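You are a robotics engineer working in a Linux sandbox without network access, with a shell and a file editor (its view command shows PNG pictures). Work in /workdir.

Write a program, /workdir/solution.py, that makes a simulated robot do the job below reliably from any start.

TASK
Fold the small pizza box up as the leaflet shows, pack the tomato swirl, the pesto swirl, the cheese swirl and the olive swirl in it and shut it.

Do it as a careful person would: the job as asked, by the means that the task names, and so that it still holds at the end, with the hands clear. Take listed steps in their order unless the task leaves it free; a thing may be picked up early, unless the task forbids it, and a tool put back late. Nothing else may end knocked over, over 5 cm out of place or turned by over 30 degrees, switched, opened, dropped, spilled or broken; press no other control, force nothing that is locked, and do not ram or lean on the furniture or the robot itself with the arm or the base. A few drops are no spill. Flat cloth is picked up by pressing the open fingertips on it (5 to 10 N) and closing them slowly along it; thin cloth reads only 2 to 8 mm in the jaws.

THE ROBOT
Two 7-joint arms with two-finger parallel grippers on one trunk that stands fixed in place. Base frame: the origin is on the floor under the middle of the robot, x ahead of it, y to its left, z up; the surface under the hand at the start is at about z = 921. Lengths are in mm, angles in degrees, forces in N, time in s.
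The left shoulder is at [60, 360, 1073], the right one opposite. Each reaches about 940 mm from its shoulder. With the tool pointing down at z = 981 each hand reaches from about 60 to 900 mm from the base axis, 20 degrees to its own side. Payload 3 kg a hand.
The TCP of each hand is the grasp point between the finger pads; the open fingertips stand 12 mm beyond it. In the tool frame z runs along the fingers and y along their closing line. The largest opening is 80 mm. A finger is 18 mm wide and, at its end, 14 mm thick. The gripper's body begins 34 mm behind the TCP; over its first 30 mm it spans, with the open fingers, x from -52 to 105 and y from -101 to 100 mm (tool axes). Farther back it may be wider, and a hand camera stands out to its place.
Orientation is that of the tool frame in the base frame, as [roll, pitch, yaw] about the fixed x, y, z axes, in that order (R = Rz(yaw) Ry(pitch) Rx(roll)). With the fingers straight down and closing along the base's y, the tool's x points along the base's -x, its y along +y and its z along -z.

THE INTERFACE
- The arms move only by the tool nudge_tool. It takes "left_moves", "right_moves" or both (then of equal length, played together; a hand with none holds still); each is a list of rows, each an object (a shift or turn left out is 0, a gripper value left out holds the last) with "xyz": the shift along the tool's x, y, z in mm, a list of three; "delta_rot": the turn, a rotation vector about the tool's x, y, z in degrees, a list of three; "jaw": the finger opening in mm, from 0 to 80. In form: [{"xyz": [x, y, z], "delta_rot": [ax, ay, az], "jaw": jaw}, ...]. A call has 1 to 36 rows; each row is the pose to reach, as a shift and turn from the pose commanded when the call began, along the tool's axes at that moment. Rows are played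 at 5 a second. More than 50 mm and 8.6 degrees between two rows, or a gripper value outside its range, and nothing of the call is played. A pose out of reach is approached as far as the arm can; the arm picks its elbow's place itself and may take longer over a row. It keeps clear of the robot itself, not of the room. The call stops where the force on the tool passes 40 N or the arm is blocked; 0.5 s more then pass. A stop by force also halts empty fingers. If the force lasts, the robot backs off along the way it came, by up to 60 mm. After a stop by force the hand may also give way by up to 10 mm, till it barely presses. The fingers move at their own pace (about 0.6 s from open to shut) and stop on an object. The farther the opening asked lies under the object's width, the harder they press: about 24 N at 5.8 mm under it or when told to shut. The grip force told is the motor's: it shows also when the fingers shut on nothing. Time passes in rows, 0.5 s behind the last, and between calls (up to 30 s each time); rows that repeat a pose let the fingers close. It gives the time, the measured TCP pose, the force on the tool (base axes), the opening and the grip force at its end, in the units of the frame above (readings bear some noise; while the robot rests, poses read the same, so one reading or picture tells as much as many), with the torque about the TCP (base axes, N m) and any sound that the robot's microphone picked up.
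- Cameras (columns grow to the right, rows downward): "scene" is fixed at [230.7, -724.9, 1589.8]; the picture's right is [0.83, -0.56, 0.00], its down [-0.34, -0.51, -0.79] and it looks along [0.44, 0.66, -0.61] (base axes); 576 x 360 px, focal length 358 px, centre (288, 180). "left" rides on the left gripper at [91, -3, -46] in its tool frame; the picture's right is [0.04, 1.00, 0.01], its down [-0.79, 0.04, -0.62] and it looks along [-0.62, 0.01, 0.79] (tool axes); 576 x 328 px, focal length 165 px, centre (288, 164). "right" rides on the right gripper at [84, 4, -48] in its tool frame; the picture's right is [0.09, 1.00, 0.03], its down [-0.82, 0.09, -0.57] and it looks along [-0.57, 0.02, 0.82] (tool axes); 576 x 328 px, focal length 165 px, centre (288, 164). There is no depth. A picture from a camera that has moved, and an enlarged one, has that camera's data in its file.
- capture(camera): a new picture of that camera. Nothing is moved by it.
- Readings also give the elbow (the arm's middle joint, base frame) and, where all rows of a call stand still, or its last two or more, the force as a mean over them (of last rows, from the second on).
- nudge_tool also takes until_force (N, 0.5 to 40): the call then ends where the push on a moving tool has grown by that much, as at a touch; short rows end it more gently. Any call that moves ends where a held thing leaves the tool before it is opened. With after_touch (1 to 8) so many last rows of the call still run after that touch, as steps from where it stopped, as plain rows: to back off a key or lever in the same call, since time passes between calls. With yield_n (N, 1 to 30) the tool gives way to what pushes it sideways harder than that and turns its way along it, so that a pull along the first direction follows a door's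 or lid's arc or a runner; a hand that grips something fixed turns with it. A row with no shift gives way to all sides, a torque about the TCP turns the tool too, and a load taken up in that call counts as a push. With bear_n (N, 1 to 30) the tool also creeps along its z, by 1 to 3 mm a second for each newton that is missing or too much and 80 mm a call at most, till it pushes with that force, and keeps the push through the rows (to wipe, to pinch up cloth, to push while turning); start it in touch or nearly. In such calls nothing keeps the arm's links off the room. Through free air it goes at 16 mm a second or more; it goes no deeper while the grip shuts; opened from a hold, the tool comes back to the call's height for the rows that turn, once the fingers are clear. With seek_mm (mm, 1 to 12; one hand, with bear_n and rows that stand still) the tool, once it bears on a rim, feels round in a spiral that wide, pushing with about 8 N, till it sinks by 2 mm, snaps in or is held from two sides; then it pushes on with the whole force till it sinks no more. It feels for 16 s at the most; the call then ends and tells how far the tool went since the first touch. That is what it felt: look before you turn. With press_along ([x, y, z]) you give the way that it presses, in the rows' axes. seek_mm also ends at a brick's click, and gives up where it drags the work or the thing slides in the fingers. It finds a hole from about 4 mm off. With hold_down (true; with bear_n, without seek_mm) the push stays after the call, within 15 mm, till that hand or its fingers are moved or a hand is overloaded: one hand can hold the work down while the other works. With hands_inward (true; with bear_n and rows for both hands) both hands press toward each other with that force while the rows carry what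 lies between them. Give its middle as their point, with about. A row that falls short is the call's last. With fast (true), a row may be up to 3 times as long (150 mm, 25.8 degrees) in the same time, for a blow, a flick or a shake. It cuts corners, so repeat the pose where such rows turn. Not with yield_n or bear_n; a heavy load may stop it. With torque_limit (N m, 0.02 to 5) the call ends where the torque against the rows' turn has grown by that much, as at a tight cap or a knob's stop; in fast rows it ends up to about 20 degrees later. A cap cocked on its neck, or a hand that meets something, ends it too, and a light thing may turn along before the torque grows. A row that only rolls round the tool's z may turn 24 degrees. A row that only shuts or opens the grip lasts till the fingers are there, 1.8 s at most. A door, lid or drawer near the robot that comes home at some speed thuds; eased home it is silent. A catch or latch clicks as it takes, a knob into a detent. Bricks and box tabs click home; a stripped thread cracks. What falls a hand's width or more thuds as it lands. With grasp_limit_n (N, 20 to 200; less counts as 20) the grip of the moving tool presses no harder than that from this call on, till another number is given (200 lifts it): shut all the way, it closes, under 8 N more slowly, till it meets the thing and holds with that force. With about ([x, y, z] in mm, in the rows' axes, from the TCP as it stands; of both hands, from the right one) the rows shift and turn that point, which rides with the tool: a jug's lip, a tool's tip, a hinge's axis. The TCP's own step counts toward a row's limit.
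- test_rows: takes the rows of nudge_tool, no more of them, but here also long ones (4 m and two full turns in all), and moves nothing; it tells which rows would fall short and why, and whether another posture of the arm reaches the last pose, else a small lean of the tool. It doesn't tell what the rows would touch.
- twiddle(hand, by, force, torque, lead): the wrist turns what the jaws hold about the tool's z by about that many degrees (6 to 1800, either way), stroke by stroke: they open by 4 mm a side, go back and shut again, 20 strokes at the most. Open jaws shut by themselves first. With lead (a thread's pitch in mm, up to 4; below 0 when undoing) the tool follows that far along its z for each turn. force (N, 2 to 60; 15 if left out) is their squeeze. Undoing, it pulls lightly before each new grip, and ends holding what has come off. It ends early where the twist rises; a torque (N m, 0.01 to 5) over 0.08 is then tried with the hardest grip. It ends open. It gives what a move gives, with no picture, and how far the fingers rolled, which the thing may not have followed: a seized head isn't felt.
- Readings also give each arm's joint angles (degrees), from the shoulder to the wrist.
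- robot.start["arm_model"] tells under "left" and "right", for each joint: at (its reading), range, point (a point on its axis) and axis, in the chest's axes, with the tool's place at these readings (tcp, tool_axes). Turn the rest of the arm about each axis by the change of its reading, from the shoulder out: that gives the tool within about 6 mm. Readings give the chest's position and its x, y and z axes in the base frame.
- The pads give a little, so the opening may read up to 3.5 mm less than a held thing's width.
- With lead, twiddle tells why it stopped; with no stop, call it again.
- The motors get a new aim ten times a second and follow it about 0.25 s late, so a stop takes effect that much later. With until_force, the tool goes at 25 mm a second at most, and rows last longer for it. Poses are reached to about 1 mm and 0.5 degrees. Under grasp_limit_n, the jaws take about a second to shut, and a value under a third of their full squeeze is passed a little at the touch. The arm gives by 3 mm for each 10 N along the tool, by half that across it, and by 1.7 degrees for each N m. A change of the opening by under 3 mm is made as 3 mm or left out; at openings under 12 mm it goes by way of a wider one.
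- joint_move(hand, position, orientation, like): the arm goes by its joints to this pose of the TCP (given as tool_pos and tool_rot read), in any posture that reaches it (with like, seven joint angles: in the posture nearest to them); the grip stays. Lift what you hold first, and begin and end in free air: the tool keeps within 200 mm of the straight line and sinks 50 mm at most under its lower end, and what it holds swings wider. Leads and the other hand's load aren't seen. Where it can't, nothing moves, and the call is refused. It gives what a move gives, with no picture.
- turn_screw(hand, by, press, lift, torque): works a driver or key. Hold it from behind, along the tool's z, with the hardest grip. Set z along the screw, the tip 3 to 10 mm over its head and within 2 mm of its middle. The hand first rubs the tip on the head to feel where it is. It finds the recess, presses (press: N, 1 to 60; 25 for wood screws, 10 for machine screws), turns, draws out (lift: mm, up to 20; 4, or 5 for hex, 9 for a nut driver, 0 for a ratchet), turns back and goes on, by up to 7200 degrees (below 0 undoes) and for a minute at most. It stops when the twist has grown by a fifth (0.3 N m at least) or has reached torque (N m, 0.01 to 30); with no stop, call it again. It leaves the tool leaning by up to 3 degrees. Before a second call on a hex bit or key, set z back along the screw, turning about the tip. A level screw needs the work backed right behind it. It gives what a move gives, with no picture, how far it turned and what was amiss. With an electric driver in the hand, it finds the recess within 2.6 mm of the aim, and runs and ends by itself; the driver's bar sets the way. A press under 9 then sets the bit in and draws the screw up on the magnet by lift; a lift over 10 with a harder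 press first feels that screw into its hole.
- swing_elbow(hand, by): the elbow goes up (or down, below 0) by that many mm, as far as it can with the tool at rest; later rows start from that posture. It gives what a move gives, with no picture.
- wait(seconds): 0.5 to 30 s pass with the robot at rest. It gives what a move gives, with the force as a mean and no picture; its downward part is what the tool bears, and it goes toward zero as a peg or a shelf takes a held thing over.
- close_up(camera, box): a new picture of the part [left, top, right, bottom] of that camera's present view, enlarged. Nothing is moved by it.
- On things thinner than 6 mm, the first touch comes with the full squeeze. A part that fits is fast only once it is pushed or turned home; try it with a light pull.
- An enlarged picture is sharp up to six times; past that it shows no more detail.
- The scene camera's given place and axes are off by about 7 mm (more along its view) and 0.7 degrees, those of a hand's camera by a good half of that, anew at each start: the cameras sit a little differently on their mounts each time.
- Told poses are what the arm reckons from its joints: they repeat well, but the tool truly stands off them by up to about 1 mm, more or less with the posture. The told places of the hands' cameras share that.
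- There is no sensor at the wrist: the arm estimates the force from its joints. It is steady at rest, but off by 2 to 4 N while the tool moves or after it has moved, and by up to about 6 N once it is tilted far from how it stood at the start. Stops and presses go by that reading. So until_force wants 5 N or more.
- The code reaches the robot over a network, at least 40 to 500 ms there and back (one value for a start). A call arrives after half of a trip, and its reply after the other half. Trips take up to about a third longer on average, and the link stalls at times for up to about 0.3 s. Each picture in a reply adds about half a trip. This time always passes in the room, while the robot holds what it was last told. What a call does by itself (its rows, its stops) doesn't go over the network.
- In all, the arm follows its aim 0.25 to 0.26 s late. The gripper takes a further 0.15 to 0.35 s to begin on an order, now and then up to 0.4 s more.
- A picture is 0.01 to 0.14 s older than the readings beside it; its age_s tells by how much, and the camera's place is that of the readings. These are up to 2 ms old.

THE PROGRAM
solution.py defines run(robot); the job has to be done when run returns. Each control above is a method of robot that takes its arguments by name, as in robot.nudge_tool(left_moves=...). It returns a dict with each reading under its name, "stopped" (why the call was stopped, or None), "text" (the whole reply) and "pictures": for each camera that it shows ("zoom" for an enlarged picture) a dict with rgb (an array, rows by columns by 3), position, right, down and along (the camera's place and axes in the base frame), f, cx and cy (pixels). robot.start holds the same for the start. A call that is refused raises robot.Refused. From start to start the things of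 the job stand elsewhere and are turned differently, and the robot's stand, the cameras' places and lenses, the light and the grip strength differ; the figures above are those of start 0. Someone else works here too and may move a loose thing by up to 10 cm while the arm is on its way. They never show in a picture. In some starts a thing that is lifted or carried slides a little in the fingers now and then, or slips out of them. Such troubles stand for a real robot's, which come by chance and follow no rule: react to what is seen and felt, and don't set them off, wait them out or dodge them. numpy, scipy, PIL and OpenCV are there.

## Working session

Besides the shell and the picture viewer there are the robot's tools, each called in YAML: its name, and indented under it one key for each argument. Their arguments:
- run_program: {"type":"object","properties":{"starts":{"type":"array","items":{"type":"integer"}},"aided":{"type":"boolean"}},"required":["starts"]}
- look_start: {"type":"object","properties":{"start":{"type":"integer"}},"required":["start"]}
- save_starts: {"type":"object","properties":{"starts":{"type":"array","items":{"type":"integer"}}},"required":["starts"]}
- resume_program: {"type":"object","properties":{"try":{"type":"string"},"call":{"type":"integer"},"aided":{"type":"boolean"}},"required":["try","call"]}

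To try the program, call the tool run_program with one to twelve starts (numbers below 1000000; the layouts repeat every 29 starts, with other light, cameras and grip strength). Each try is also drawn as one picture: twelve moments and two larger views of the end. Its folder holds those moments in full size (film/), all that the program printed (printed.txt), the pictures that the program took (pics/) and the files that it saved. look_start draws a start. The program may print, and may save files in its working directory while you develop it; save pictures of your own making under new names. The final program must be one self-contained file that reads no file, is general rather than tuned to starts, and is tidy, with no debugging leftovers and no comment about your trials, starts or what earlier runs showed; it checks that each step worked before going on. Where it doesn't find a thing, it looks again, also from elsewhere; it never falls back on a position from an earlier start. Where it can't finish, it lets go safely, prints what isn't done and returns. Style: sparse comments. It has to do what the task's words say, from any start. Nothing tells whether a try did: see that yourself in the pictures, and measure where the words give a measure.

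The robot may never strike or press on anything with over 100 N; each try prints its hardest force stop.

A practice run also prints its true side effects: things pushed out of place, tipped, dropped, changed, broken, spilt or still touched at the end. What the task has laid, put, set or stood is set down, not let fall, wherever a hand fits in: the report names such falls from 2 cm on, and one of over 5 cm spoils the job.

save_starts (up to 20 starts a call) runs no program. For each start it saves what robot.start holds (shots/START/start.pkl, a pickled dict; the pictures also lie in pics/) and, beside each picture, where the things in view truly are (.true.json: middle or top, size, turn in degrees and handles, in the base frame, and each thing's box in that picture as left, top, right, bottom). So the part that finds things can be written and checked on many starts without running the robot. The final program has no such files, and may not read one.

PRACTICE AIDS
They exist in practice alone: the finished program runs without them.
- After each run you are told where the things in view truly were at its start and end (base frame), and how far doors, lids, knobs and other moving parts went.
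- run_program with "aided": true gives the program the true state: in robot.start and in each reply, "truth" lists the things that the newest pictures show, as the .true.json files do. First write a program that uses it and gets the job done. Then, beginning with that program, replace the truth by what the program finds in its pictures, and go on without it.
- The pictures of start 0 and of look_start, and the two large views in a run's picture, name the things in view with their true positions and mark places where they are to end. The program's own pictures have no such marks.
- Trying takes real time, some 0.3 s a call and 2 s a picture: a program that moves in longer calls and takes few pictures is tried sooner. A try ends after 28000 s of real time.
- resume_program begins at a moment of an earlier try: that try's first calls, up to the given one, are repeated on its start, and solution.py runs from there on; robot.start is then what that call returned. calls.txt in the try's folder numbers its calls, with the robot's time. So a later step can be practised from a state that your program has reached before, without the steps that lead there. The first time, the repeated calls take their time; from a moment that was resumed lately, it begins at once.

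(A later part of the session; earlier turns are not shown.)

run_program:
  starts: [3133,3134,3135,3137,3138,3139,3140,3141,3142,3144,3145,3146]

```text
start 3133: the program ran to its end; ended at 1167 s after 455 calls; force stops 0; side effects: none; picture: runs/110_start3133/film.png
truly, at the start (base frame, mm): small pizza box middle [556.0, -290.0, 927.0], turned -44.0 degrees; tomato swirl middle [664.0, 213.0, 951.0], turned -161.0 degrees; small pizza box inside top [557.0, -289.0, 929.0], turned -44.0 degrees; pesto swirl middle [732.0, 266.0, 951.0], turned 15.0 degrees; cheese swirl middle [648.0, 313.0, 951.0], turned 91.0 degrees; olive swirl middle [705.0, 378.0, 951.0], turned 15.0 degrees; small pizza box back wall middle [638.0, -206.0, 927.0], turned to -0.0 degrees (shut 90.0, open 0.0); small pizza box lid middle [716.0, -126.0, 927.0], turned to 0.0 degrees (shut 90.0, open 0.0); small pizza box right back ear middle [717.0, -285.0, 927.0], turned to 0.0 degrees (shut 90.0, open 0.0); small pizza box right lid wing middle [791.0, -195.0, 927.0], turned to 0.0 degrees (shut 90.0, open 0.0); small pizza box left back ear middle [557.0, -129.0, 927.0], turned to 0.0 degrees (shut 90.0, open 0.0); small pizza box left lid wing middle [645.0, -52.0, 927.0], turned to 0.0 degrees (shut 90.0, open 0.0); small pizza box right side middle [636.0, -369.0, 927.0], turned to 0.0 degrees (shut 90.0, open 0.0); small pizza box lid flap middle [791.0, -49.0, 927.0], turned to 0.0 degrees (shut 90.0, open 0.0); small pizza box left side middle [475.0, -212.0, 927.0], turned to 0.0 degrees (shut 90.0, open 0.0); small pizza box front wall middle [474.0, -374.0, 927.0], turned to -0.0 degrees (shut 90.0, open 0.0)
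truly, at the end (base frame, mm): small pizza box lid middle [542.0, -186.0, 979.0], turned to 91.7 degrees (shut 90.0, open 0.0); small pizza box left lid wing middle [485.0, -242.0, 959.0], turned to 95.2 degrees (shut 90.0, open 0.0); small pizza box right lid wing middle [604.0, -135.0, 959.0], turned to 95.4 degrees (shut 90.0, open 0.0); small pizza box left side middle [482.0, -249.0, 953.0], turned to 89.2 degrees (shut 90.0, open 0.0); small pizza box right side middle [611.0, -133.0, 953.0], turned to 89.2 degrees (shut 90.0, open 0.0); small pizza box wall top middle [606.0, -257.0, 978.0], turned to 89.9 degrees (shut 90.0, open 0.0); small pizza box back wall middle [485.0, -122.0, 953.0], turned to 87.7 degrees (shut 90.0, open 0.0); small pizza box inner wall middle [603.0, -254.0, 953.0], turned to 89.3 degrees (shut 90.0, open 0.0); small pizza box front wall middle [608.0, -260.0, 953.0], turned to 89.4 degrees (shut 90.0, open 0.0); pop-up socket tower middle [637.0, -544.0, 990.0], slid to 160.0 (shut 0.0, open -6.0)
truly, parts that move: small pizza box back wall turns from 90 (shut) to 0 (open) degrees: -0 at the start, -0 to 90.6 on the way, 87.7 at the end; small pizza box lid turns from 90 (shut) to 0 (open) degrees: 0 at the start, -2.7 to 91.7 on the way, 91.7 at the end; small pizza box right back ear turns from 90 (shut) to 0 (open) degrees: 0 at the start, -5.4 to 164.7 on the way, 91.2 at the end; small pizza box right lid wing turns from 90 (shut) to 0 (open) degrees: 0 at the start, 0 to 162.2 on the way, 95.4 at the end; small pizza box left back ear turns from 90 (shut) to 0 (open) degrees: 0 at the start, -7.4 to 165.5 on the way, 91.2 at the end; small pizza box left lid wing turns from 90 (shut) to 0 (open) degrees: 0 at the start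, -0.1 to 161.8 on the way, 95.2 at the end; small pizza box right side turns from 90 (shut) to 0 (open) degrees: 0 at the start, 0 to 137.2 on the way, 89.2 at the end; small pizza box lid flap turns from 90 (shut) to 0 (open) degrees: 0 at the start, 0 to 119.6 on the way, 87.9 at the end
The box is folded, packed and shut.

start 3134: the program ran to its end; ended at 1078 s after 455 calls; force stops 0; side effects: none; picture: runs/110_start3134/film.png
truly, at the start (base frame, mm): small pizza box middle [541.0, -164.0, 921.0], turned 60.0 degrees; tomato swirl middle [739.0, 253.0, 946.0], turned 61.0 degrees; small pizza box inside top [539.0, -163.0, 923.0], turned 60.0 degrees; pesto swirl middle [694.0, 112.0, 946.0], turned 96.0 degrees; cheese swirl middle [619.0, 207.0, 946.0], turned -14.0 degrees; olive swirl middle [791.0, 175.0, 946.0], turned 92.0 degrees; small serving board middle [704.0, 200.0, 926.0], turned -56.0 degrees; small pizza box right side middle [597.0, -67.0, 921.0], turned to -0.0 degrees (shut 90.0, open 0.0); small pizza box back wall middle [440.0, -105.0, 921.0], turned to -0.0 degrees (shut 90.0, open 0.0); small pizza box right back ear middle [496.0, -9.0, 921.0], turned to 0.0 degrees (shut 90.0, open 0.0); small pizza box left side middle [484.0, -261.0, 921.0], turned to 0.0 degrees (shut 90.0, open 0.0); small pizza box front wall middle [642.0, -223.0, 921.0], turned to -0.0 degrees (shut 90.0, open 0.0); small pizza box right front ear middle [699.0, -127.0, 921.0], turned to -0.0 degrees (shut 90.0, open 0.0); small pizza box wall top middle [667.0, -238.0, 921.0], turned to -0.0 degrees (shut 90.0, open 0.0); small pizza box left back ear middle [384.0, -202.0, 921.0], turned to 0.0 degrees (shut 90.0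, open 0.0); small pizza box left front ear middle [586.0, -320.0, 921.0], turned to -0.0 degrees (shut 90.0, open 0.0)
truly, at the end (base frame, mm): small pizza box lid middle [575.0, -158.0, 974.0], turned to 91.6 degrees (shut 90.0, open 0.0); small pizza box right lid wing middle [632.0, -102.0, 954.0], turned to 96.1 degrees (shut 90.0, open 0.0); small pizza box left lid wing middle [523.0, -219.0, 954.0], turned to 94.3 degrees (shut 90.0, open 0.0); small pizza box right side middle [640.0, -99.0, 947.0], turned to 89.3 degrees (shut 90.0, open 0.0); small pizza box left side middle [521.0, -226.0, 947.0], turned to 89.2 degrees (shut 90.0, open 0.0); small pizza box wall top middle [645.0, -223.0, 973.0], turned to 90.0 degrees (shut 90.0, open 0.0); small pizza box back wall middle [513.0, -99.0, 947.0], turned to 87.7 degrees (shut 90.0, open 0.0); small pizza box lid flap middle [639.0, -217.0, 954.0], turned to 88.0 degrees (shut 90.0, open 0.0); small pizza box inner wall middle [642.0, -220.0, 947.0], turned to 89.2 degrees (shut 90.0, open 0.0); small pizza box front wall middle [648.0, -225.0, 947.0], turned to 89.4 degrees (shut 90.0, open 0.0); small serving board middle [704.0, 200.0, 926.0], turned -56.0 degrees
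truly, parts that move: small pizza box right side turns from 90 (shut) to 0 (open) degrees: -0 at the start, -0 to 138.4 on the way, 89.3 at the end; small pizza box back wall turns from 90 (shut) to 0 (open) degrees: -0 at the start, -0 to 90.7 on the way, 87.7 at the end; small pizza box right back ear turns from 90 (shut) to 0 (open) degrees: 0 at the start, -7.8 to 166.4 on the way, 91.5 at the end; small pizza box left side turns from 90 (shut) to 0 (open) degrees: 0 at the start, 0 to 137.5 on the way, 89.2 at the end; small pizza box front wall turns from 90 (shut) to 0 (open) degrees: -0 at the start, -0 to 90.5 on the way, 89.4 at the end; small pizza box right front ear turns from 90 (shut) to 0 (open) degrees: -0 at the start, -7.8 to 144.6 on the way, 89.6 at the end; small pizza box wall top turns from 90 (shut) to 0 (open) degrees: -0 at the start, -0.1 to 97.4 on the way, 90 at the end; small pizza box left back ear turns from 90 (shut) to 0 (open) degrees: 0 at the start, -6 to 166.1 on the way, 91.3 at the end
The box is folded, packed and shut.

start 3135: the program ran to its end; ended at 1057 s after 498 calls; force stops 1, the hardest at 40 N; side effects: none; picture: runs/110_start3135/film.png
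truly, at the start (base frame, mm): small pizza box middle [647.0, -19.0, 931.0], turned -160.0 degrees; tomato swirl middle [786.0, 349.0, 954.0], turned 4.0 degrees; small pizza box inside top [648.0, -20.0, 933.0], turned -160.0 degrees; pesto swirl middle [674.0, 263.0, 954.0], turned -36.0 degrees; cheese swirl middle [797.0, 252.0, 954.0], turned 139.0 degrees; olive swirl middle [666.0, 343.0, 954.0], turned 43.0 degrees; small pizza box right side middle [542.0, -58.0, 931.0], turned to 0.0 degrees (shut 90.0, open 0.0); small pizza box right front ear middle [501.0, 52.0, 931.0], turned to -0.0 degrees (shut 90.0, open 0.0); small pizza box right back ear middle [583.0, -167.0, 931.0], turned to 0.0 degrees (shut 90.0, open 0.0); small pizza box front wall middle [606.0, 91.0, 931.0], turned to -0.0 degrees (shut 90.0, open 0.0); small pizza box wall top middle [596.0, 118.0, 931.0], turned to -0.0 degrees (shut 90.0, open 0.0); small pizza box inner wall middle [586.0, 145.0, 931.0], turned to -0.0 degrees (shut 90.0, open 0.0); small pizza box back wall middle [688.0, -129.0, 931.0], turned to -0.0 degrees (shut 90.0, open 0.0); small pizza box left side middle [752.0, 20.0, 931.0], turned to 0.0 degrees (shut 90.0, open 0.0); small serving board middle [738.0, 316.0, 936.0], turned 94.0 degrees; small pizza box left front ear middle [711.0, 130.0, 931.0], turned to -0.0 degrees (shut 90.0, open 0.0)
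truly, at the end (base frame, mm): small pizza box lid middle [624.0, -124.0, 983.0], turned to 92.0 degrees (shut 90.0, open 0.0); small pizza box right lid wing middle [677.0, -63.0, 963.0], turned to 94.0 degrees (shut 90.0, open 0.0); small pizza box left lid wing middle [577.0, -189.0, 963.0], turned to 94.9 degrees (shut 90.0, open 0.0); small pizza box left side middle [576.0, -196.0, 957.0], turned to 89.2 degrees (shut 90.0, open 0.0); small pizza box right side middle [684.0, -60.0, 957.0], turned to 89.2 degrees (shut 90.0, open 0.0); small pizza box back wall middle [557.0, -70.0, 957.0], turned to 87.5 degrees (shut 90.0, open 0.0); small pizza box wall top middle [699.0, -183.0, 982.0], turned to 90.0 degrees (shut 90.0, open 0.0); small pizza box lid flap middle [692.0, -178.0, 963.0], turned to 87.6 degrees (shut 90.0, open 0.0); small pizza box inner wall middle [696.0, -181.0, 957.0], turned to 89.2 degrees (shut 90.0, open 0.0); small pizza box front wall middle [702.0, -185.0, 957.0], turned to 89.4 degrees (shut 90.0, open 0.0); small serving board middle [738.0, 316.0, 936.0], turned 94.0 degrees
truly, parts that move: small pizza box right side turns from 90 (shut) to 0 (open) degrees: 0 at the start, -0.3 to 138.3 on the way, 89.2 at the end; small pizza box right front ear turns from 90 (shut) to 0 (open) degrees: -0 at the start, -7.8 to 149.5 on the way, 89.6 at the end; small pizza box right back ear turns from 90 (shut) to 0 (open) degrees: 0 at the start, -7.8 to 169.1 on the way, 89.5 at the end; small pizza box front wall turns from 90 (shut) to 0 (open) degrees: -0 at the start, -0 to 90.5 on the way, 89.4 at the end; small pizza box wall top turns from 90 (shut) to 0 (open) degrees: -0 at the start, -0.1 to 97.8 on the way, 90 at the end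; small pizza box inner wall turns from 90 (shut) to 0 (open) degrees: -0 at the start, -0 to 110.8 on the way, 89.2 at the end; small pizza box back wall turns from 90 (shut) to 0 (open) degrees: -0 at the start, -0.2 to 90.7 on the way, 87.5 at the end; small pizza box left side turns from 90 (shut) to 0 (open) degrees: 0 at the start, 0 to 137.7 on the way, 89.2 at the end
A move failed: a hand was stopped
The box is folded, packed and shut.

start 3137: the program ran to its end; ended at 1175 s after 454 calls; force stops 0; side effects: none; picture: runs/110_start3137/film.png
truly, at the start (base frame, mm): small pizza box middle [695.0, 43.0, 934.0], turned 124.0 degrees; tomato swirl middle [772.0, 358.0, 956.0], turned 167.0 degrees; small pizza box inside top [694.0, 42.0, 936.0], turned 124.0 degrees; pesto swirl middle [715.0, 293.0, 956.0], turned 85.0 degrees; cheese swirl middle [658.0, 353.0, 956.0], turned -57.0 degrees; olive swirl middle [709.0, 459.0, 956.0], turned 5.0 degrees; small pizza box right lid wing middle [445.0, -3.0, 934.0], turned to 0.0 degrees (shut 90.0, open 0.0); small pizza box lid middle [505.0, -85.0, 934.0], turned to 0.0 degrees (shut 90.0, open 0.0); small pizza box right back ear middle [536.0, 70.0, 934.0], turned to 0.0 degrees (shut 90.0, open 0.0); small pizza box back wall middle [598.0, -23.0, 934.0], turned to -0.0 degrees (shut 90.0, open 0.0); small pizza box lid flap middle [416.0, -145.0, 934.0], turned to 0.0 degrees (shut 90.0, open 0.0); small pizza box left lid wing middle [559.0, -172.0, 934.0], turned to 0.0 degrees (shut 90.0, open 0.0); small pizza box left back ear middle [661.0, -115.0, 934.0], turned to 0.0 degrees (shut 90.0, open 0.0); small pizza box right side middle [632.0, 136.0, 934.0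], turned to 0.0 degrees (shut 90.0, open 0.0); small pizza box left side middle [758.0, -50.0, 934.0], turned to 0.0 degrees (shut 90.0, open 0.0); small serving board middle [715.0, 374.0, 938.0], turned 135.0 degrees
truly, at the end (base frame, mm): small pizza box lid middle [595.0, -118.0, 986.0], turned to 91.8 degrees (shut 90.0, open 0.0); small pizza box right lid wing middle [639.0, -52.0, 966.0], turned to 96.9 degrees (shut 90.0, open 0.0); small pizza box left lid wing middle [557.0, -189.0, 966.0], turned to 95.2 degrees (shut 90.0, open 0.0); small pizza box right side middle [645.0, -47.0, 960.0], turned to 89.2 degrees (shut 90.0, open 0.0); small pizza box left side middle [557.0, -197.0, 960.0], turned to 89.2 degrees (shut 90.0, open 0.0); small pizza box wall top middle [677.0, -167.0, 985.0], turned to 90.1 degrees (shut 90.0, open 0.0); small pizza box lid flap middle [670.0, -163.0, 965.0], turned to 87.9 degrees (shut 90.0, open 0.0); small pizza box back wall middle [521.0, -75.0, 960.0], turned to 87.8 degrees (shut 90.0, open 0.0); small pizza box inner wall middle [674.0, -165.0, 960.0], turned to 89.1 degrees (shut 90.0, open 0.0); small pizza box front wall middle [680.0, -169.0, 960.0], turned to 89.4 degrees (shut 90.0, open 0.0); pop-up socket tower middle [799.0, -423.0, 997.0], slid to 160.0 (shut 0.0, open -6.0)
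truly, parts that move: small pizza box right lid wing turns from 90 (shut) to 0 (open) degrees: 0 at the start, 0 to 164.6 on the way, 96.9 at the end; small pizza box lid turns from 90 (shut) to 0 (open) degrees: 0 at the start, -2.7 to 91.8 on the way, 91.8 at the end; small pizza box right back ear turns from 90 (shut) to 0 (open) degrees: 0 at the start, -5.4 to 167 on the way, 91.9 at the end; small pizza box back wall turns from 90 (shut) to 0 (open) degrees: -0 at the start, -0.1 to 90.7 on the way, 87.8 at the end; small pizza box lid flap turns from 90 (shut) to 0 (open) degrees: 0 at the start, 0 to 118.2 on the way, 87.9 at the end; small pizza box left lid wing turns from 90 (shut) to 0 (open) degrees: 0 at the start, 0 to 161.7 on the way, 95.2 at the end; small pizza box left back ear turns from 90 (shut) to 0 (open) degrees: 0 at the start, -7.4 to 166.6 on the way, 91.9 at the end; small pizza box right side turns from 90 (shut) to 0 (open) degrees: 0 at the start, 0 to 137.2 on the way, 89.2 at the end
The box is folded, packed and shut.

start 3138: the program ran to its end; ended at 1334 s after 602 calls; force stops 0; side effects: none; picture: runs/110_start3138/film.png
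truly, at the start (base frame, mm): small pizza box middle [543.0, -342.0, 933.0], turned -36.0 degrees; tomato swirl middle [492.0, 261.0, 957.0], turned 113.0 degrees; small pizza box inside top [544.0, -341.0, 935.0], turned -36.0 degrees; pesto swirl middle [629.0, 225.0, 957.0], turned -148.0 degrees; cheese swirl middle [589.0, 293.0, 957.0], turned -141.0 degrees; olive swirl middle [574.0, 162.0, 957.0], turned -171.0 degrees; small pizza box left side middle [452.0, -276.0, 933.0], turned to 0.0 degrees (shut 90.0, open 0.0); small pizza box left back ear middle [521.0, -182.0, 933.0], turned to 0.0 degrees (shut 90.0, open 0.0); small pizza box back wall middle [612.0, -248.0, 933.0], turned to -0.0 degrees (shut 90.0, open 0.0); small pizza box left front ear middle [383.0, -371.0, 933.0], turned to -0.0 degrees (shut 90.0, open 0.0); small pizza box front wall middle [474.0, -437.0, 933.0], turned to -0.0 degrees (shut 90.0, open 0.0); small pizza box right side middle [634.0, -408.0, 933.0], turned to 0.0 degrees (shut 90.0, open 0.0); small pizza box right back ear middle [702.0, -314.0, 933.0], turned to 0.0 degrees (shut 90.0, open 0.0); small serving board middle [581.0, 247.0, 938.0], turned 42.0 degrees; small pizza box left lid wing middle [598.0, -94.0, 933.0], turned to 0.0 degrees (shut 90.0, open 0.0); small pizza box lid middle [678.0, -157.0, 933.0], turned to 0.0 degrees (shut 90.0, open 0.0)
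truly, at the end (base frame, mm): small pizza box lid middle [548.0, -188.0, 985.0], turned to 91.2 degrees (shut 90.0, open 0.0); small pizza box right lid wing middle [608.0, -136.0, 965.0], turned to 97.6 degrees (shut 90.0, open 0.0); small pizza box left lid wing middle [492.0, -245.0, 965.0], turned to 94.6 degrees (shut 90.0, open 0.0); small pizza box left side middle [489.0, -252.0, 959.0], turned to 89.1 degrees (shut 90.0, open 0.0); small pizza box right side middle [615.0, -133.0, 959.0], turned to 89.1 degrees (shut 90.0, open 0.0); small pizza box back wall middle [489.0, -125.0, 959.0], turned to 88.2 degrees (shut 90.0, open 0.0); small pizza box wall top middle [613.0, -257.0, 984.0], turned to 88.1 degrees (shut 90.0, open 0.0); small pizza box inner wall middle [610.0, -254.0, 959.0], turned to 91.1 degrees (shut 90.0, open 0.0); small pizza box front wall middle [615.0, -259.0, 959.0], turned to 89.4 degrees (shut 90.0, open 0.0); pop-up socket tower middle [675.0, -558.0, 996.0], slid to 160.0 (shut 0.0, open -6.0); small serving board middle [581.0, 247.0, 938.0], turned 42.0 degrees
truly, parts that move: small pizza box left side turns from 90 (shut) to 0 (open) degrees: 0 at the start, 0 to 137.6 on the way, 89.1 at the end; small pizza box left back ear turns from 90 (shut) to 0 (open) degrees: 0 at the start, -6.1 to 167 on the way, 93.7 at the end; small pizza box back wall turns from 90 (shut) to 0 (open) degrees: -0 at the start, -0 to 90.7 on the way, 88.2 at the end; small pizza box left front ear turns from 90 (shut) to 0 (open) degrees: -0 at the start, -6.2 to 147.3 on the way, 89.6 at the end; small pizza box front wall turns from 90 (shut) to 0 (open) degrees: -0 at the start, -0 to 90.5 on the way, 89.4 at the end; small pizza box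 right side turns from 90 (shut) to 0 (open) degrees: 0 at the start, 0 to 137.7 on the way, 89.1 at the end; small pizza box right back ear turns from 90 (shut) to 0 (open) degrees: 0 at the start, -6.4 to 168.9 on the way, 93.7 at the end; small pizza box left lid wing turns from 90 (shut) to 0 (open) degrees: 0 at the start, -0.2 to 161.3 on the way, 94.6 at the end
The box is folded, packed and shut.

start 3139: the program ran to its end; ended at 969 s after 438 calls; force stops 1, the hardest at 40 N; side effects: none; picture: runs/110_start3139/film.png
truly, at the start (base frame, mm): small pizza box middle [677.0, -73.0, 928.0], turned 73.0 degrees; tomato swirl middle [681.0, 392.0, 949.0], turned -135.0 degrees; small pizza box inside top [675.0, -72.0, 929.0], turned 73.0 degrees; pesto swirl middle [599.0, 409.0, 949.0], turned 52.0 degrees; cheese swirl middle [607.0, 316.0, 949.0], turned -156.0 degrees; olive swirl middle [675.0, 306.0, 949.0], turned 124.0 degrees; small pizza box left back ear middle [532.0, -145.0, 928.0], turned to 0.0 degrees (shut 90.0, open 0.0); small pizza box back wall middle [565.0, -38.0, 928.0], turned to -0.0 degrees (shut 90.0, open 0.0); small pizza box left side middle [643.0, -180.0, 928.0], turned to 0.0 degrees (shut 90.0, open 0.0); small pizza box left lid wing middle [424.0, -101.0, 928.0], turned to 0.0 degrees (shut 90.0, open 0.0); small serving board middle [654.0, 341.0, 932.0], turned 2.0 degrees; small pizza box lid middle [458.0, -5.0, 928.0], turned to 0.0 degrees (shut 90.0, open 0.0); small pizza box right back ear middle [598.0, 69.0, 928.0], turned to 0.0 degrees (shut 90.0, open 0.0); small pizza box left front ear middle [756.0, -214.0, 928.0], turned to -0.0 degrees (shut 90.0, open 0.0);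 small pizza box right side middle [710.0, 35.0, 928.0], turned to 0.0 degrees (shut 90.0, open 0.0); small pizza box front wall middle [789.0, -107.0, 928.0], turned to -0.0 degrees (shut 90.0, open 0.0)
truly, at the end (base frame, mm): small pizza box lid middle [607.0, -127.0, 980.0], turned to 90.8 degrees (shut 90.0, open 0.0); small pizza box left lid wing middle [558.0, -191.0, 960.0], turned to 94.8 degrees (shut 90.0, open 0.0); small pizza box right lid wing middle [661.0, -68.0, 960.0], turned to 96.2 degrees (shut 90.0, open 0.0); small pizza box left side middle [556.0, -198.0, 954.0], turned to 89.1 degrees (shut 90.0, open 0.0); small pizza box right side middle [668.0, -64.0, 954.0], turned to 89.1 degrees (shut 90.0, open 0.0); small pizza box back wall middle [541.0, -72.0, 954.0], turned to 88.6 degrees (shut 90.0, open 0.0); small pizza box wall top middle [680.0, -188.0, 979.0], turned to 86.4 degrees (shut 90.0, open 0.0); small pizza box inner wall middle [677.0, -185.0, 954.0], turned to 92.8 degrees (shut 90.0, open 0.0); small pizza box front wall middle [682.0, -190.0, 954.0], turned to 89.4 degrees (shut 90.0, open 0.0); pop-up socket tower middle [746.0, -464.0, 991.0], slid to 160.0 (shut 0.0, open -6.0)
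truly, parts that move: small pizza box left back ear turns from 90 (shut) to 0 (open) degrees: 0 at the start, -7.5 to 165.6 on the way, 93.3 at the end; small pizza box back wall turns from 90 (shut) to 0 (open) degrees: -0 at the start, -0 to 90.7 on the way, 88.6 at the end; small pizza box left side turns from 90 (shut) to 0 (open) degrees: 0 at the start, 0 to 138.2 on the way, 89.1 at the end; small pizza box left lid wing turns from 90 (shut) to 0 (open) degrees: 0 at the start, 0 to 161.7 on the way, 94.8 at the end; small pizza box lid turns from 90 (shut) to 0 (open) degrees: 0 at the start, -2.3 to 90.8 on the way, 90.8 at the end; small pizza box right back ear turns from 90 (shut) to 0 (open) degrees: 0 at the start, -4 to 167.3 on the way, 93.3 at the end; small pizza box left front ear turns from 90 (shut) to 0 (open) degrees: -0 at the start, -7.6 to 145.4 on the way, 89.6 at the end; small pizza box right side turns from 90 (shut) to 0 (open) degrees: 0 at the start, 0 to 136.5 on the way, 89.1 at the end
A move failed: a hand was stopped
The box is folded, packed and shut.

start 3140: the program ran to its end; ended at 1098 s after 467 calls; force stops 0; side effects: none; picture: runs/110_start3140/film.png
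truly, at the start (base frame, mm): small pizza box middle [616.0, -24.0, 936.0], turned 164.0 degrees; tomato swirl middle [637.0, 266.0, 958.0], turned -58.0 degrees; small pizza box inside top [615.0, -26.0, 937.0], turned 164.0 degrees; pesto swirl middle [778.0, 280.0, 958.0], turned -78.0 degrees; cheese swirl middle [641.0, 376.0, 958.0], turned 34.0 degrees; olive swirl middle [730.0, 375.0, 958.0], turned -165.0 degrees; small pizza box back wall middle [583.0, -137.0, 936.0], turned to -0.0 degrees (shut 90.0, open 0.0); small pizza box right side middle [508.0, 7.0, 936.0], turned to 0.0 degrees (shut 90.0, open 0.0); small pizza box right back ear middle [476.0, -106.0, 936.0], turned to 0.0 degrees (shut 90.0, open 0.0); small pizza box left side middle [724.0, -55.0, 936.0], turned to 0.0 degrees (shut 90.0, open 0.0); small pizza box left back ear middle [691.0, -167.0, 936.0], turned to 0.0 degrees (shut 90.0, open 0.0); small pizza box front wall middle [648.0, 88.0, 936.0], turned to -0.0 degrees (shut 90.0, open 0.0); small pizza box right front ear middle [541.0, 120.0, 936.0], turned to -0.0 degrees (shut 90.0, open 0.0); small pizza box wall top middle [656.0, 116.0, 936.0], turned to -0.0 degrees (shut 90.0, open 0.0); small pizza box lid middle [553.0, -245.0, 936.0], turned to 0.0 degrees (shut 90.0, open 0.0); small pizza box left front ear middle [756.0, 58.0, 936.0], turned to -0.0 degrees (shut 90.0, open 0.0)
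truly, at the end (base frame, mm): small pizza box lid middle [619.0, -119.0, 988.0], turned to 91.6 degrees (shut 90.0, open 0.0); small pizza box right lid wing middle [672.0, -59.0, 968.0], turned to 95.8 degrees (shut 90.0, open 0.0); small pizza box left lid wing middle [571.0, -184.0, 968.0], turned to 94.7 degrees (shut 90.0, open 0.0); small pizza box right side middle [678.0, -55.0, 961.0], turned to 89.2 degrees (shut 90.0, open 0.0); small pizza box left side middle [570.0, -191.0, 961.0], turned to 89.2 degrees (shut 90.0, open 0.0); small pizza box back wall middle [552.0, -65.0, 961.0], turned to 87.8 degrees (shut 90.0, open 0.0); small pizza box wall top middle [693.0, -179.0, 987.0], turned to 90.8 degrees (shut 90.0, open 0.0); small pizza box lid flap middle [687.0, -173.0, 968.0], turned to 88.1 degrees (shut 90.0, open 0.0); small pizza box inner wall middle [690.0, -176.0, 962.0], turned to 88.4 degrees (shut 90.0, open 0.0); small pizza box front wall middle [696.0, -181.0, 961.0], turned to 89.4 degrees (shut 90.0, open 0.0); small serving board middle [707.0, 317.0, 940.0], turned 96.0 degrees
truly, parts that move: small pizza box back wall turns from 90 (shut) to 0 (open) degrees: -0 at the start, -0.6 to 90.7 on the way, 87.8 at the end; small pizza box right side turns from 90 (shut) to 0 (open) degrees: 0 at the start, -0.1 to 138.3 on the way, 89.2 at the end; small pizza box right back ear turns from 90 (shut) to 0 (open) degrees: 0 at the start, -7.6 to 165.7 on the way, 92.2 at the end; small pizza box left side turns from 90 (shut) to 0 (open) degrees: 0 at the start, 0 to 137.8 on the way, 89.2 at the end; small pizza box left back ear turns from 90 (shut) to 0 (open) degrees: 0 at the start, -6.6 to 166.5 on the way, 92.1 at the end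; small pizza box front wall turns from 90 (shut) to 0 (open) degrees: -0 at the start, -0 to 90.5 on the way, 89.4 at the end; small pizza box right front ear turns from 90 (shut) to 0 (open) degrees: -0 at the start, -7.7 to 147.2 on the way, 89.6 at the end; small pizza box wall top turns from 90 (shut) to 0 (open) degrees: -0 at the start, -0 to 97.5 on the way, 90.8 at the end
The box is folded, packed and shut.

start 3141: the program ran to its end; ended at 1263 s after 477 calls; force stops 0; side effects: none; picture: runs/110_start3141/film.png
truly, at the start (base frame, mm): small pizza box middle [717.0, -358.0, 933.0], turned 29.0 degrees; tomato swirl middle [756.0, 96.0, 955.0], turned -134.0 degrees; small pizza box inside top [716.0, -357.0, 935.0], turned 29.0 degrees; pesto swirl middle [661.0, 87.0, 955.0], turned 7.0 degrees; cheese swirl middle [637.0, 199.0, 955.0], turned -65.0 degrees; olive swirl middle [734.0, 187.0, 955.0], turned 145.0 degrees; small serving board middle [693.0, 153.0, 938.0], turned -75.0 degrees; small pizza box left lid wing middle [514.0, -206.0, 933.0], turned to 0.0 degrees (shut 90.0, open 0.0); small pizza box left back ear middle [562.0, -312.0, 933.0], turned to 0.0 degrees (shut 90.0, open 0.0); small pizza box lid flap middle [551.0, -65.0, 933.0], turned to 0.0 degrees (shut 90.0, open 0.0); small pizza box lid middle [604.0, -159.0, 933.0], turned to 0.0 degrees (shut 90.0, open 0.0); small pizza box back wall middle [659.0, -256.0, 933.0], turned to -0.0 degrees (shut 90.0, open 0.0); small pizza box right lid wing middle [691.0, -106.0, 933.0], turned to 0.0 degrees (shut 90.0, open 0.0); small pizza box left side middle [619.0, -413.0, 933.0], turned to 0.0 degrees (shut 90.0, open 0.0); small pizza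 box right back ear middle [757.0, -202.0, 933.0], turned to 0.0 degrees (shut 90.0, open 0.0); box leaflet middle [971.0, 77.0, 1065.0], turned -91.0 degrees
truly, at the end (base frame, mm): small pizza box lid middle [555.0, -178.0, 985.0], turned to 91.8 degrees (shut 90.0, open 0.0); small pizza box left lid wing middle [500.0, -236.0, 965.0], turned to 96.4 degrees (shut 90.0, open 0.0); small pizza box right lid wing middle [615.0, -125.0, 965.0], turned to 96.2 degrees (shut 90.0, open 0.0); small pizza box left side middle [498.0, -243.0, 959.0], turned to 89.2 degrees (shut 90.0, open 0.0); small pizza box right side middle [622.0, -122.0, 959.0], turned to 89.2 degrees (shut 90.0, open 0.0); small pizza box back wall middle [495.0, -116.0, 959.0], turned to 87.7 degrees (shut 90.0, open 0.0); small pizza box wall top middle [622.0, -246.0, 984.0], turned to 90.4 degrees (shut 90.0, open 0.0); small pizza box lid flap middle [616.0, -240.0, 965.0], turned to 87.8 degrees (shut 90.0, open 0.0); small pizza box inner wall middle [619.0, -243.0, 959.0], turned to 88.8 degrees (shut 90.0, open 0.0); small pizza box front wall middle [624.0, -248.0, 959.0], turned to 89.4 degrees (shut 90.0, open 0.0); small serving board middle [693.0, 153.0, 938.0], turned -75.0 degrees
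truly, parts that move: small pizza box left lid wing turns from 90 (shut) to 0 (open) degrees: 0 at the start, 0 to 163.8 on the way, 96.4 at the end; small pizza box left back ear turns from 90 (shut) to 0 (open) degrees: 0 at the start, -8.6 to 167.3 on the way, 91.1 at the end; small pizza box lid flap turns from 90 (shut) to 0 (open) degrees: 0 at the start, 0 to 117.9 on the way, 87.8 at the end; small pizza box lid turns from 90 (shut) to 0 (open) degrees: 0 at the start, -2.6 to 91.9 on the way, 91.8 at the end; small pizza box back wall turns from 90 (shut) to 0 (open) degrees: -0 at the start, -0 to 90.7 on the way, 87.7 at the end; small pizza box right lid wing turns from 90 (shut) to 0 (open) degrees: 0 at the start, 0 to 163.5 on the way, 96.2 at the end; small pizza box left side turns from 90 (shut) to 0 (open) degrees: 0 at the start, 0 to 138.8 on the way, 89.2 at the end; small pizza box right back ear turns from 90 (shut) to 0 (open) degrees: 0 at the start, -5.7 to 165.7 on the way, 91.1 at the end
The box is folded, packed and shut.

start 3142: the program ran to its end; ended at 1177 s after 481 calls; force stops 1, the hardest at 40 N; side effects: none; picture: runs/110_start3142/film.png
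truly, at the start (base frame, mm): small pizza box middle [602.0, -63.0, 928.0], turned 116.0 degrees; tomato swirl middle [655.0, 324.0, 951.0], turned -178.0 degrees; small pizza box inside top [600.0, -63.0, 929.0], turned 116.0 degrees; pesto swirl middle [544.0, 329.0, 951.0], turned 114.0 degrees; cheese swirl middle [662.0, 225.0, 951.0], turned 16.0 degrees; olive swirl middle [536.0, 246.0, 951.0], turned 18.0 degrees; small serving board middle [611.0, 283.0, 933.0], turned 75.0 degrees; small pizza box back wall middle [496.0, -114.0, 928.0], turned to -0.0 degrees (shut 90.0, open 0.0); small pizza box right side middle [552.0, 38.0, 928.0], turned to 0.0 degrees (shut 90.0, open 0.0); small pizza box right back ear middle [447.0, -14.0, 928.0], turned to 0.0 degrees (shut 90.0, open 0.0); small pizza box left side middle [651.0, -163.0, 928.0], turned to 0.0 degrees (shut 90.0, open 0.0); small pizza box left back ear middle [547.0, -215.0, 928.0], turned to 0.0 degrees (shut 90.0, open 0.0); small pizza box front wall middle [707.0, -11.0, 928.0], turned to -0.0 degrees (shut 90.0, open 0.0); small pizza box lid middle [396.0, -164.0, 928.0], turned to 0.0 degrees (shut 90.0, open 0.0); small pizza box wall top middle [733.0, 2.0, 928.0], turned to -0.0 degrees (shut 90.0, open 0.0); small pizza box right front ear middle [657.0, 90.0, 928.0], turned to -0.0 degrees (shut 90.0, open 0.0)
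truly, at the end (base frame, mm): small pizza box middle [602.0, -162.0, 928.0], turned 46.0 degrees; small pizza box lid middle [597.0, -157.0, 979.0], turned to 92.1 degrees (shut 90.0, open 0.0); small pizza box right lid wing middle [655.0, -103.0, 960.0], turned to 97.0 degrees (shut 90.0, open 0.0); small pizza box left lid wing middle [544.0, -217.0, 959.0], turned to 96.4 degrees (shut 90.0, open 0.0); small pizza box left side middle [541.0, -224.0, 953.0], turned to 89.2 degrees (shut 90.0, open 0.0); small pizza box right side middle [663.0, -100.0, 953.0], turned to 89.2 degrees (shut 90.0, open 0.0); small pizza box back wall middle [536.0, -97.0, 953.0], turned to 87.5 degrees (shut 90.0, open 0.0); small pizza box wall top middle [665.0, -224.0, 979.0], turned to 84.7 degrees (shut 90.0, open 0.0); small pizza box inner wall middle [662.0, -221.0, 954.0], turned to 94.4 degrees (shut 90.0, open 0.0); small pizza box front wall middle [668.0, -226.0, 953.0], turned to 89.5 degrees (shut 90.0, open 0.0); pop-up socket tower middle [696.0, -492.0, 990.0], slid to 160.0 (shut 0.0, open -6.0); small serving board middle [611.0, 283.0, 933.0], turned 75.0 degrees
truly, parts that move: small pizza box back wall turns from 90 (shut) to 0 (open) degrees: -0 at the start, -0 to 90.5 on the way, 87.5 at the end; small pizza box right side turns from 90 (shut) to 0 (open) degrees: 0 at the start, 0 to 137.2 on the way, 89.2 at the end; small pizza box right back ear turns from 90 (shut) to 0 (open) degrees: 0 at the start, -5.3 to 167.6 on the way, 89.6 at the end; small pizza box left side turns from 90 (shut) to 0 (open) degrees: 0 at the start, 0 to 138 on the way, 89.2 at the end; small pizza box left back ear turns from 90 (shut) to 0 (open) degrees: 0 at the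 start, -7.1 to 165.5 on the way, 89.6 at the end; small pizza box front wall turns from 90 (shut) to 0 (open) degrees: -0 at the start, -0 to 90.5 on the way, 89.5 at the end; small pizza box lid turns from 90 (shut) to 0 (open) degrees: 0 at the start, -2.6 to 92.1 on the way, 92.1 at the end; small pizza box wall top turns from 90 (shut) to 0 (open) degrees: -0 at the start, -0.1 to 84.7 on the way, 84.7 at the end
A move failed: a hand was stopped
The box is folded, packed and shut.

start 3144: the program ran to its end; ended at 1083 s after 498 calls; force stops 2, the hardest at 40 N; side effects: none; picture: runs/110_start3144/film.png
truly, at the start (base frame, mm): small pizza box middle [530.0, -40.0, 927.0], turned -133.0 degrees; tomato swirl middle [616.0, 384.0, 949.0], turned 42.0 degrees; small pizza box inside top [531.0, -41.0, 929.0], turned -133.0 degrees; pesto swirl middle [525.0, 292.0, 949.0], turned -134.0 degrees; cheese swirl middle [593.0, 267.0, 949.0], turned -136.0 degrees; olive swirl middle [532.0, 393.0, 949.0], turned -38.0 degrees; small pizza box left side middle [607.0, 41.0, 927.0], turned to 0.0 degrees (shut 90.0, open 0.0); small pizza box front wall middle [445.0, 40.0, 927.0], turned to -0.0 degrees (shut 90.0, open 0.0); small pizza box left front ear middle [522.0, 122.0, 927.0], turned to -0.0 degrees (shut 90.0, open 0.0); small pizza box back wall middle [615.0, -121.0, 927.0], turned to -0.0 degrees (shut 90.0, open 0.0); small pizza box left back ear middle [692.0, -39.0, 927.0], turned to 0.0 degrees (shut 90.0, open 0.0); small pizza box wall top middle [424.0, 60.0, 927.0], turned to -0.0 degrees (shut 90.0, open 0.0); small serving board middle [580.0, 320.0, 931.0], turned 180.0 degrees; small pizza box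 right side middle [453.0, -122.0, 927.0], turned to 0.0 degrees (shut 90.0, open 0.0); small pizza box inner wall middle [403.0, 80.0, 927.0], turned to -0.0 degrees (shut 90.0, open 0.0); small pizza box right front ear middle [367.0, -41.0, 927.0], turned to -0.0 degrees (shut 90.0, open 0.0)
truly, at the end (base frame, mm): small pizza box lid middle [433.0, -272.0, 979.0], turned to 92.0 degrees (shut 90.0, open 0.0); small pizza box left lid wing middle [363.0, -312.0, 959.0], turned to 95.5 degrees (shut 90.0, open 0.0); small pizza box right lid wing middle [505.0, -239.0, 959.0], turned to 96.6 degrees (shut 90.0, open 0.0); small pizza box left side middle [359.0, -318.0, 953.0], turned to 89.2 degrees (shut 90.0, open 0.0); small pizza box wall top middle [476.0, -357.0, 978.0], turned to 90.4 degrees (shut 90.0, open 0.0); small pizza box right side middle [513.0, -239.0, 953.0], turned to 89.2 degrees (shut 90.0, open 0.0); small pizza box lid flap middle [472.0, -350.0, 958.0], turned to 87.6 degrees (shut 90.0, open 0.0); small pizza box back wall middle [394.0, -196.0, 953.0], turned to 87.5 degrees (shut 90.0, open 0.0); small pizza box inner wall middle [474.0, -354.0, 953.0], turned to 88.8 degrees (shut 90.0, open 0.0); small pizza box front wall middle [478.0, -360.0, 953.0], turned to 89.4 degrees (shut 90.0, open 0.0); pop-up socket tower middle [697.0, -417.0, 990.0], slid to 160.0 (shut 0.0, open -6.0)
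truly, parts that move: small pizza box left side turns from 90 (shut) to 0 (open) degrees: 0 at the start, 0 to 138.4 on the way, 89.2 at the end; small pizza box front wall turns from 90 (shut) to 0 (open) degrees: -0 at the start, -0 to 90.5 on the way, 89.4 at the end; small pizza box left front ear turns from 90 (shut) to 0 (open) degrees: -0 at the start, -8 to 143.1 on the way, 89.6 at the end; small pizza box back wall turns from 90 (shut) to 0 (open) degrees: -0 at the start, -0 to 90.7 on the way, 87.5 at the end; small pizza box left back ear turns from 90 (shut) to 0 (open) degrees: 0 at the start, -8 to 168.5 on the way, 89.4 at the end; small pizza box wall top turns from 90 (shut) to 0 (open) degrees: -0 at the start, -0.1 to 98.2 on the way, 90.4 at the end; small pizza box right side turns from 90 (shut) to 0 (open) degrees: 0 at the start, 0 to 137.7 on the way, 89.2 at the end; small pizza box inner wall turns from 90 (shut) to 0 (open) degrees: -0 at the start, -0 to 110.7 on the way, 88.8 at the end
A move failed: a hand was stopped
A move failed: a hand was stopped
The box is folded, packed and shut.

start 3145: the program ran to its end; ended at 1077 s after 490 calls; force stops 1, the hardest at 40 N; side effects: none; picture: runs/110_start3145/film.png
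truly, at the start (base frame, mm): small pizza box middle [577.0, -152.0, 918.0], turned -108.0 degrees; tomato swirl middle [569.0, 339.0, 939.0], turned -48.0 degrees; small pizza box inside top [579.0, -152.0, 920.0], turned -108.0 degrees; pesto swirl middle [616.0, 206.0, 939.0], turned 53.0 degrees; cheese swirl middle [686.0, 290.0, 939.0], turned 104.0 degrees; olive swirl middle [554.0, 269.0, 939.0], turned -18.0 degrees; small serving board middle [602.0, 280.0, 922.0], turned -113.0 degrees; small pizza box front wall middle [466.0, -115.0, 918.0], turned to -0.0 degrees (shut 90.0, open 0.0); small pizza box wall top middle [438.0, -106.0, 918.0], turned to -0.0 degrees (shut 90.0, open 0.0); small pizza box left front ear middle [501.0, -9.0, 918.0], turned to -0.0 degrees (shut 90.0, open 0.0); small pizza box inner wall middle [411.0, -97.0, 918.0], turned to -0.0 degrees (shut 90.0, open 0.0); small pizza box left side middle [612.0, -45.0, 918.0], turned to 0.0 degrees (shut 90.0, open 0.0); small pizza box right front ear middle [431.0, -221.0, 918.0], turned to -0.0 degrees (shut 90.0, open 0.0); small pizza box right side middle [542.0, -258.0, 918.0], turned to 0.0 degrees (shut 90.0, open 0.0); small pizza box back wall middle [689.0, -188.0, 918.0], turned to -0.0 degrees (shut 90.0, open 0.0); small pizza box left back ear middle [723.0, -82.0, 918.0], turned to 0.0 degrees (shut 90.0, open 0.0)
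truly, at the end (base frame, mm): small pizza box lid middle [587.0, -148.0, 970.0], turned to 91.8 degrees (shut 90.0, open 0.0); small pizza box right lid wing middle [644.0, -91.0, 950.0], turned to 94.1 degrees (shut 90.0, open 0.0); small pizza box left lid wing middle [535.0, -210.0, 950.0], turned to 93.5 degrees (shut 90.0, open 0.0); small pizza box right side middle [651.0, -88.0, 944.0], turned to 89.2 degrees (shut 90.0, open 0.0); small pizza box left side middle [534.0, -217.0, 944.0], turned to 89.2 degrees (shut 90.0, open 0.0); small pizza box wall top middle [658.0, -212.0, 970.0], turned to 85.0 degrees (shut 90.0, open 0.0); small pizza box back wall middle [524.0, -90.0, 944.0], turned to 87.7 degrees (shut 90.0, open 0.0); small pizza box lid flap middle [652.0, -206.0, 950.0], turned to 87.9 degrees (shut 90.0, open 0.0); small pizza box inner wall middle [655.0, -209.0, 945.0], turned to 94.2 degrees (shut 90.0, open 0.0); small pizza box front wall middle [660.0, -214.0, 944.0], turned to 89.5 degrees (shut 90.0, open 0.0); pop-up socket tower middle [724.0, -523.0, 981.0], slid to 160.0 (shut 0.0, open -6.0); small serving board middle [602.0, 280.0, 922.0], turned -113.0 degrees
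truly, parts that move: small pizza box front wall turns from 90 (shut) to 0 (open) degrees: -0 at the start, -0 to 90.5 on the way, 89.5 at the end; small pizza box wall top turns from 90 (shut) to 0 (open) degrees: -0 at the start, -0.1 to 85.1 on the way, 85 at the end; small pizza box left front ear turns from 90 (shut) to 0 (open) degrees: -0 at the start, -6.8 to 147.8 on the way, 89.6 at the end; small pizza box inner wall turns from 90 (shut) to 0 (open) degrees: -0 at the start, -0 to 112.5 on the way, 94.2 at the end; small pizza box left side turns from 90 (shut) to 0 (open) degrees: 0 at the start, 0 to 137.8 on the way, 89.2 at the end; small pizza box right front ear turns from 90 (shut) to 0 (open) degrees: -0 at the start, -5 to 151 on the way, 89.6 at the end; small pizza box right side turns from 90 (shut) to 0 (open) degrees: 0 at the start, 0 to 137 on the way, 89.2 at the end; small pizza box back wall turns from 90 (shut) to 0 (open) degrees: -0 at the start, -0 to 90.7 on the way, 87.7 at the end
A move failed: a hand was stopped
The box is folded, packed and shut.

start 3146: the program ran to its end; ended at 1260 s after 489 calls; force stops 1, the hardest at 40 N; side effects: none; picture: runs/110_start3146/film.png
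truly, at the start (base frame, mm): small pizza box middle [651.0, -30.0, 936.0], turned 159.0 degrees; tomato swirl middle [641.0, 437.0, 959.0], turned 72.0 degrees; small pizza box inside top [651.0, -31.0, 938.0], turned 159.0 degrees; pesto swirl middle [694.0, 383.0, 959.0], turned -78.0 degrees; cheese swirl middle [580.0, 328.0, 959.0], turned -24.0 degrees; olive swirl middle [560.0, 429.0, 959.0], turned 116.0 degrees; small pizza box right side middle [547.0, 11.0, 936.0], turned to 0.0 degrees (shut 90.0, open 0.0); small pizza box right back ear middle [504.0, -98.0, 936.0], turned to 0.0 degrees (shut 90.0, open 0.0); small pizza box right front ear middle [590.0, 121.0, 936.0], turned to -0.0 degrees (shut 90.0, open 0.0); small pizza box back wall middle [609.0, -139.0, 936.0], turned to -0.0 degrees (shut 90.0, open 0.0); small pizza box front wall middle [694.0, 80.0, 936.0], turned to -0.0 degrees (shut 90.0, open 0.0); small pizza box wall top middle [704.0, 107.0, 936.0], turned to -0.0 degrees (shut 90.0, open 0.0); small pizza box right lid wing middle [472.0, -209.0, 936.0], turned to 0.0 degrees (shut 90.0, open 0.0); small serving board middle [629.0, 397.0, 941.0], turned 110.0 degrees; small pizza box inner wall middle [715.0, 133.0, 936.0], turned to -0.0 degrees (shut 90.0, open 0.0); small pizza box left side middle [756.0, -70.0, 936.0], turned to 0.0 degrees (shut 90.0, open 0.0)
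truly, at the end (base frame, mm): small pizza box lid middle [565.0, -139.0, 988.0], turned to 91.7 degrees (shut 90.0, open 0.0); small pizza box right lid wing middle [612.0, -75.0, 969.0], turned to 96.3 degrees (shut 90.0, open 0.0); small pizza box left lid wing middle [524.0, -208.0, 969.0], turned to 96.3 degrees (shut 90.0, open 0.0); small pizza box right side middle [619.0, -71.0, 962.0], turned to 89.2 degrees (shut 90.0, open 0.0); small pizza box left side middle [523.0, -216.0, 962.0], turned to 89.2 degrees (shut 90.0, open 0.0); small pizza box wall top middle [645.0, -192.0, 988.0], turned to 90.1 degrees (shut 90.0, open 0.0); small pizza box back wall middle [494.0, -92.0, 962.0], turned to 87.7 degrees (shut 90.0, open 0.0); small pizza box inner wall middle [642.0, -190.0, 962.0], turned to 89.1 degrees (shut 90.0, open 0.0); small pizza box front wall middle [648.0, -194.0, 962.0], turned to 89.4 degrees (shut 90.0, open 0.0); pop-up socket tower middle [738.0, -466.0, 999.0], slid to 160.0 (shut 0.0, open -6.0)
truly, parts that move: small pizza box right side turns from 90 (shut) to 0 (open) degrees: 0 at the start, 0 to 137.8 on the way, 89.2 at the end; small pizza box right back ear turns from 90 (shut) to 0 (open) degrees: 0 at the start, -6.7 to 164.8 on the way, 91.5 at the end; small pizza box right front ear turns from 90 (shut) to 0 (open) degrees: -0 at the start, -6.7 to 146.4 on the way, 89.6 at the end; small pizza box back wall turns from 90 (shut) to 0 (open) degrees: -0 at the start, -0 to 90.6 on the way, 87.7 at the end; small pizza box front wall turns from 90 (shut) to 0 (open) degrees: -0 at the start, -0 to 90.5 on the way, 89.4 at the end; small pizza box wall top turns from 90 (shut) to 0 (open) degrees: -0 at the start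, -0 to 97.8 on the way, 90.1 at the end; small pizza box right lid wing turns from 90 (shut) to 0 (open) degrees: 0 at the start, -0.1 to 163.6 on the way, 96.3 at the end; small pizza box inner wall turns from 90 (shut) to 0 (open) degrees: -0 at the start, -0 to 106 on the way, 89.1 at the end
A move failed: a hand was stopped
The box is folded, packed and shut.
```

View /workdir/runs/110_start3144/film.png

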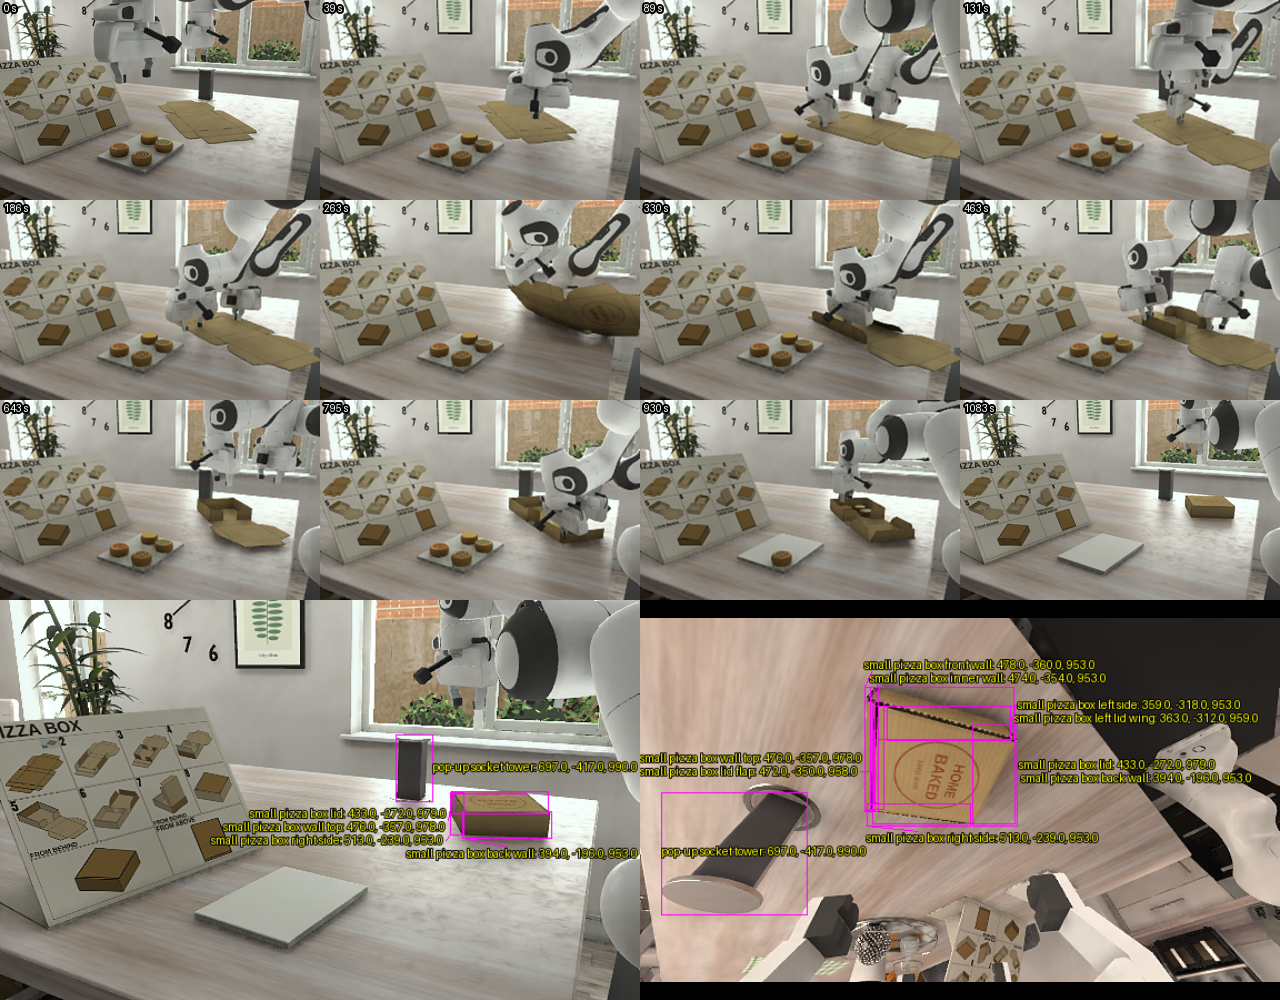

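```bash
cd /workdir; ls runs/110_start3144; ls runs/110_start3144/pics | tail -30; sed -n 1,8p runs/110_start3144/calls.txt; for d in runs/110_* runs/109_*; do grep -n -i -B2 'stop' $d/calls.txt | sed "s|^|$d |" | cut -c1-260; done
```

```text
calls.txt
film
film.png
pics
printed.txt
solution.py
489_left.json
489_left.png
496_left.json
496_left.png
497_right.json
497_right.png
501_left.json
501_left.png
503_left.json
503_left.png
506_left.json
506_left.png
507_right.json
507_right.png
516_left.json
516_left.png
517_right.json
517_right.png
531_left.json
531_left.png
532_right.json
532_right.png
549_left.json
549_left.png
550_right.json
550_right.png
551_left.json
551_left.png
552_right.json
552_right.png
1 2.5 s nudge_tool
2 2.6 s capture
3 2.7 s capture
4 6.3 s nudge_tool
5 6.3 s capture
6 6.5 s capture
7 10.9 s nudge_tool
8 10.9 s capture
```

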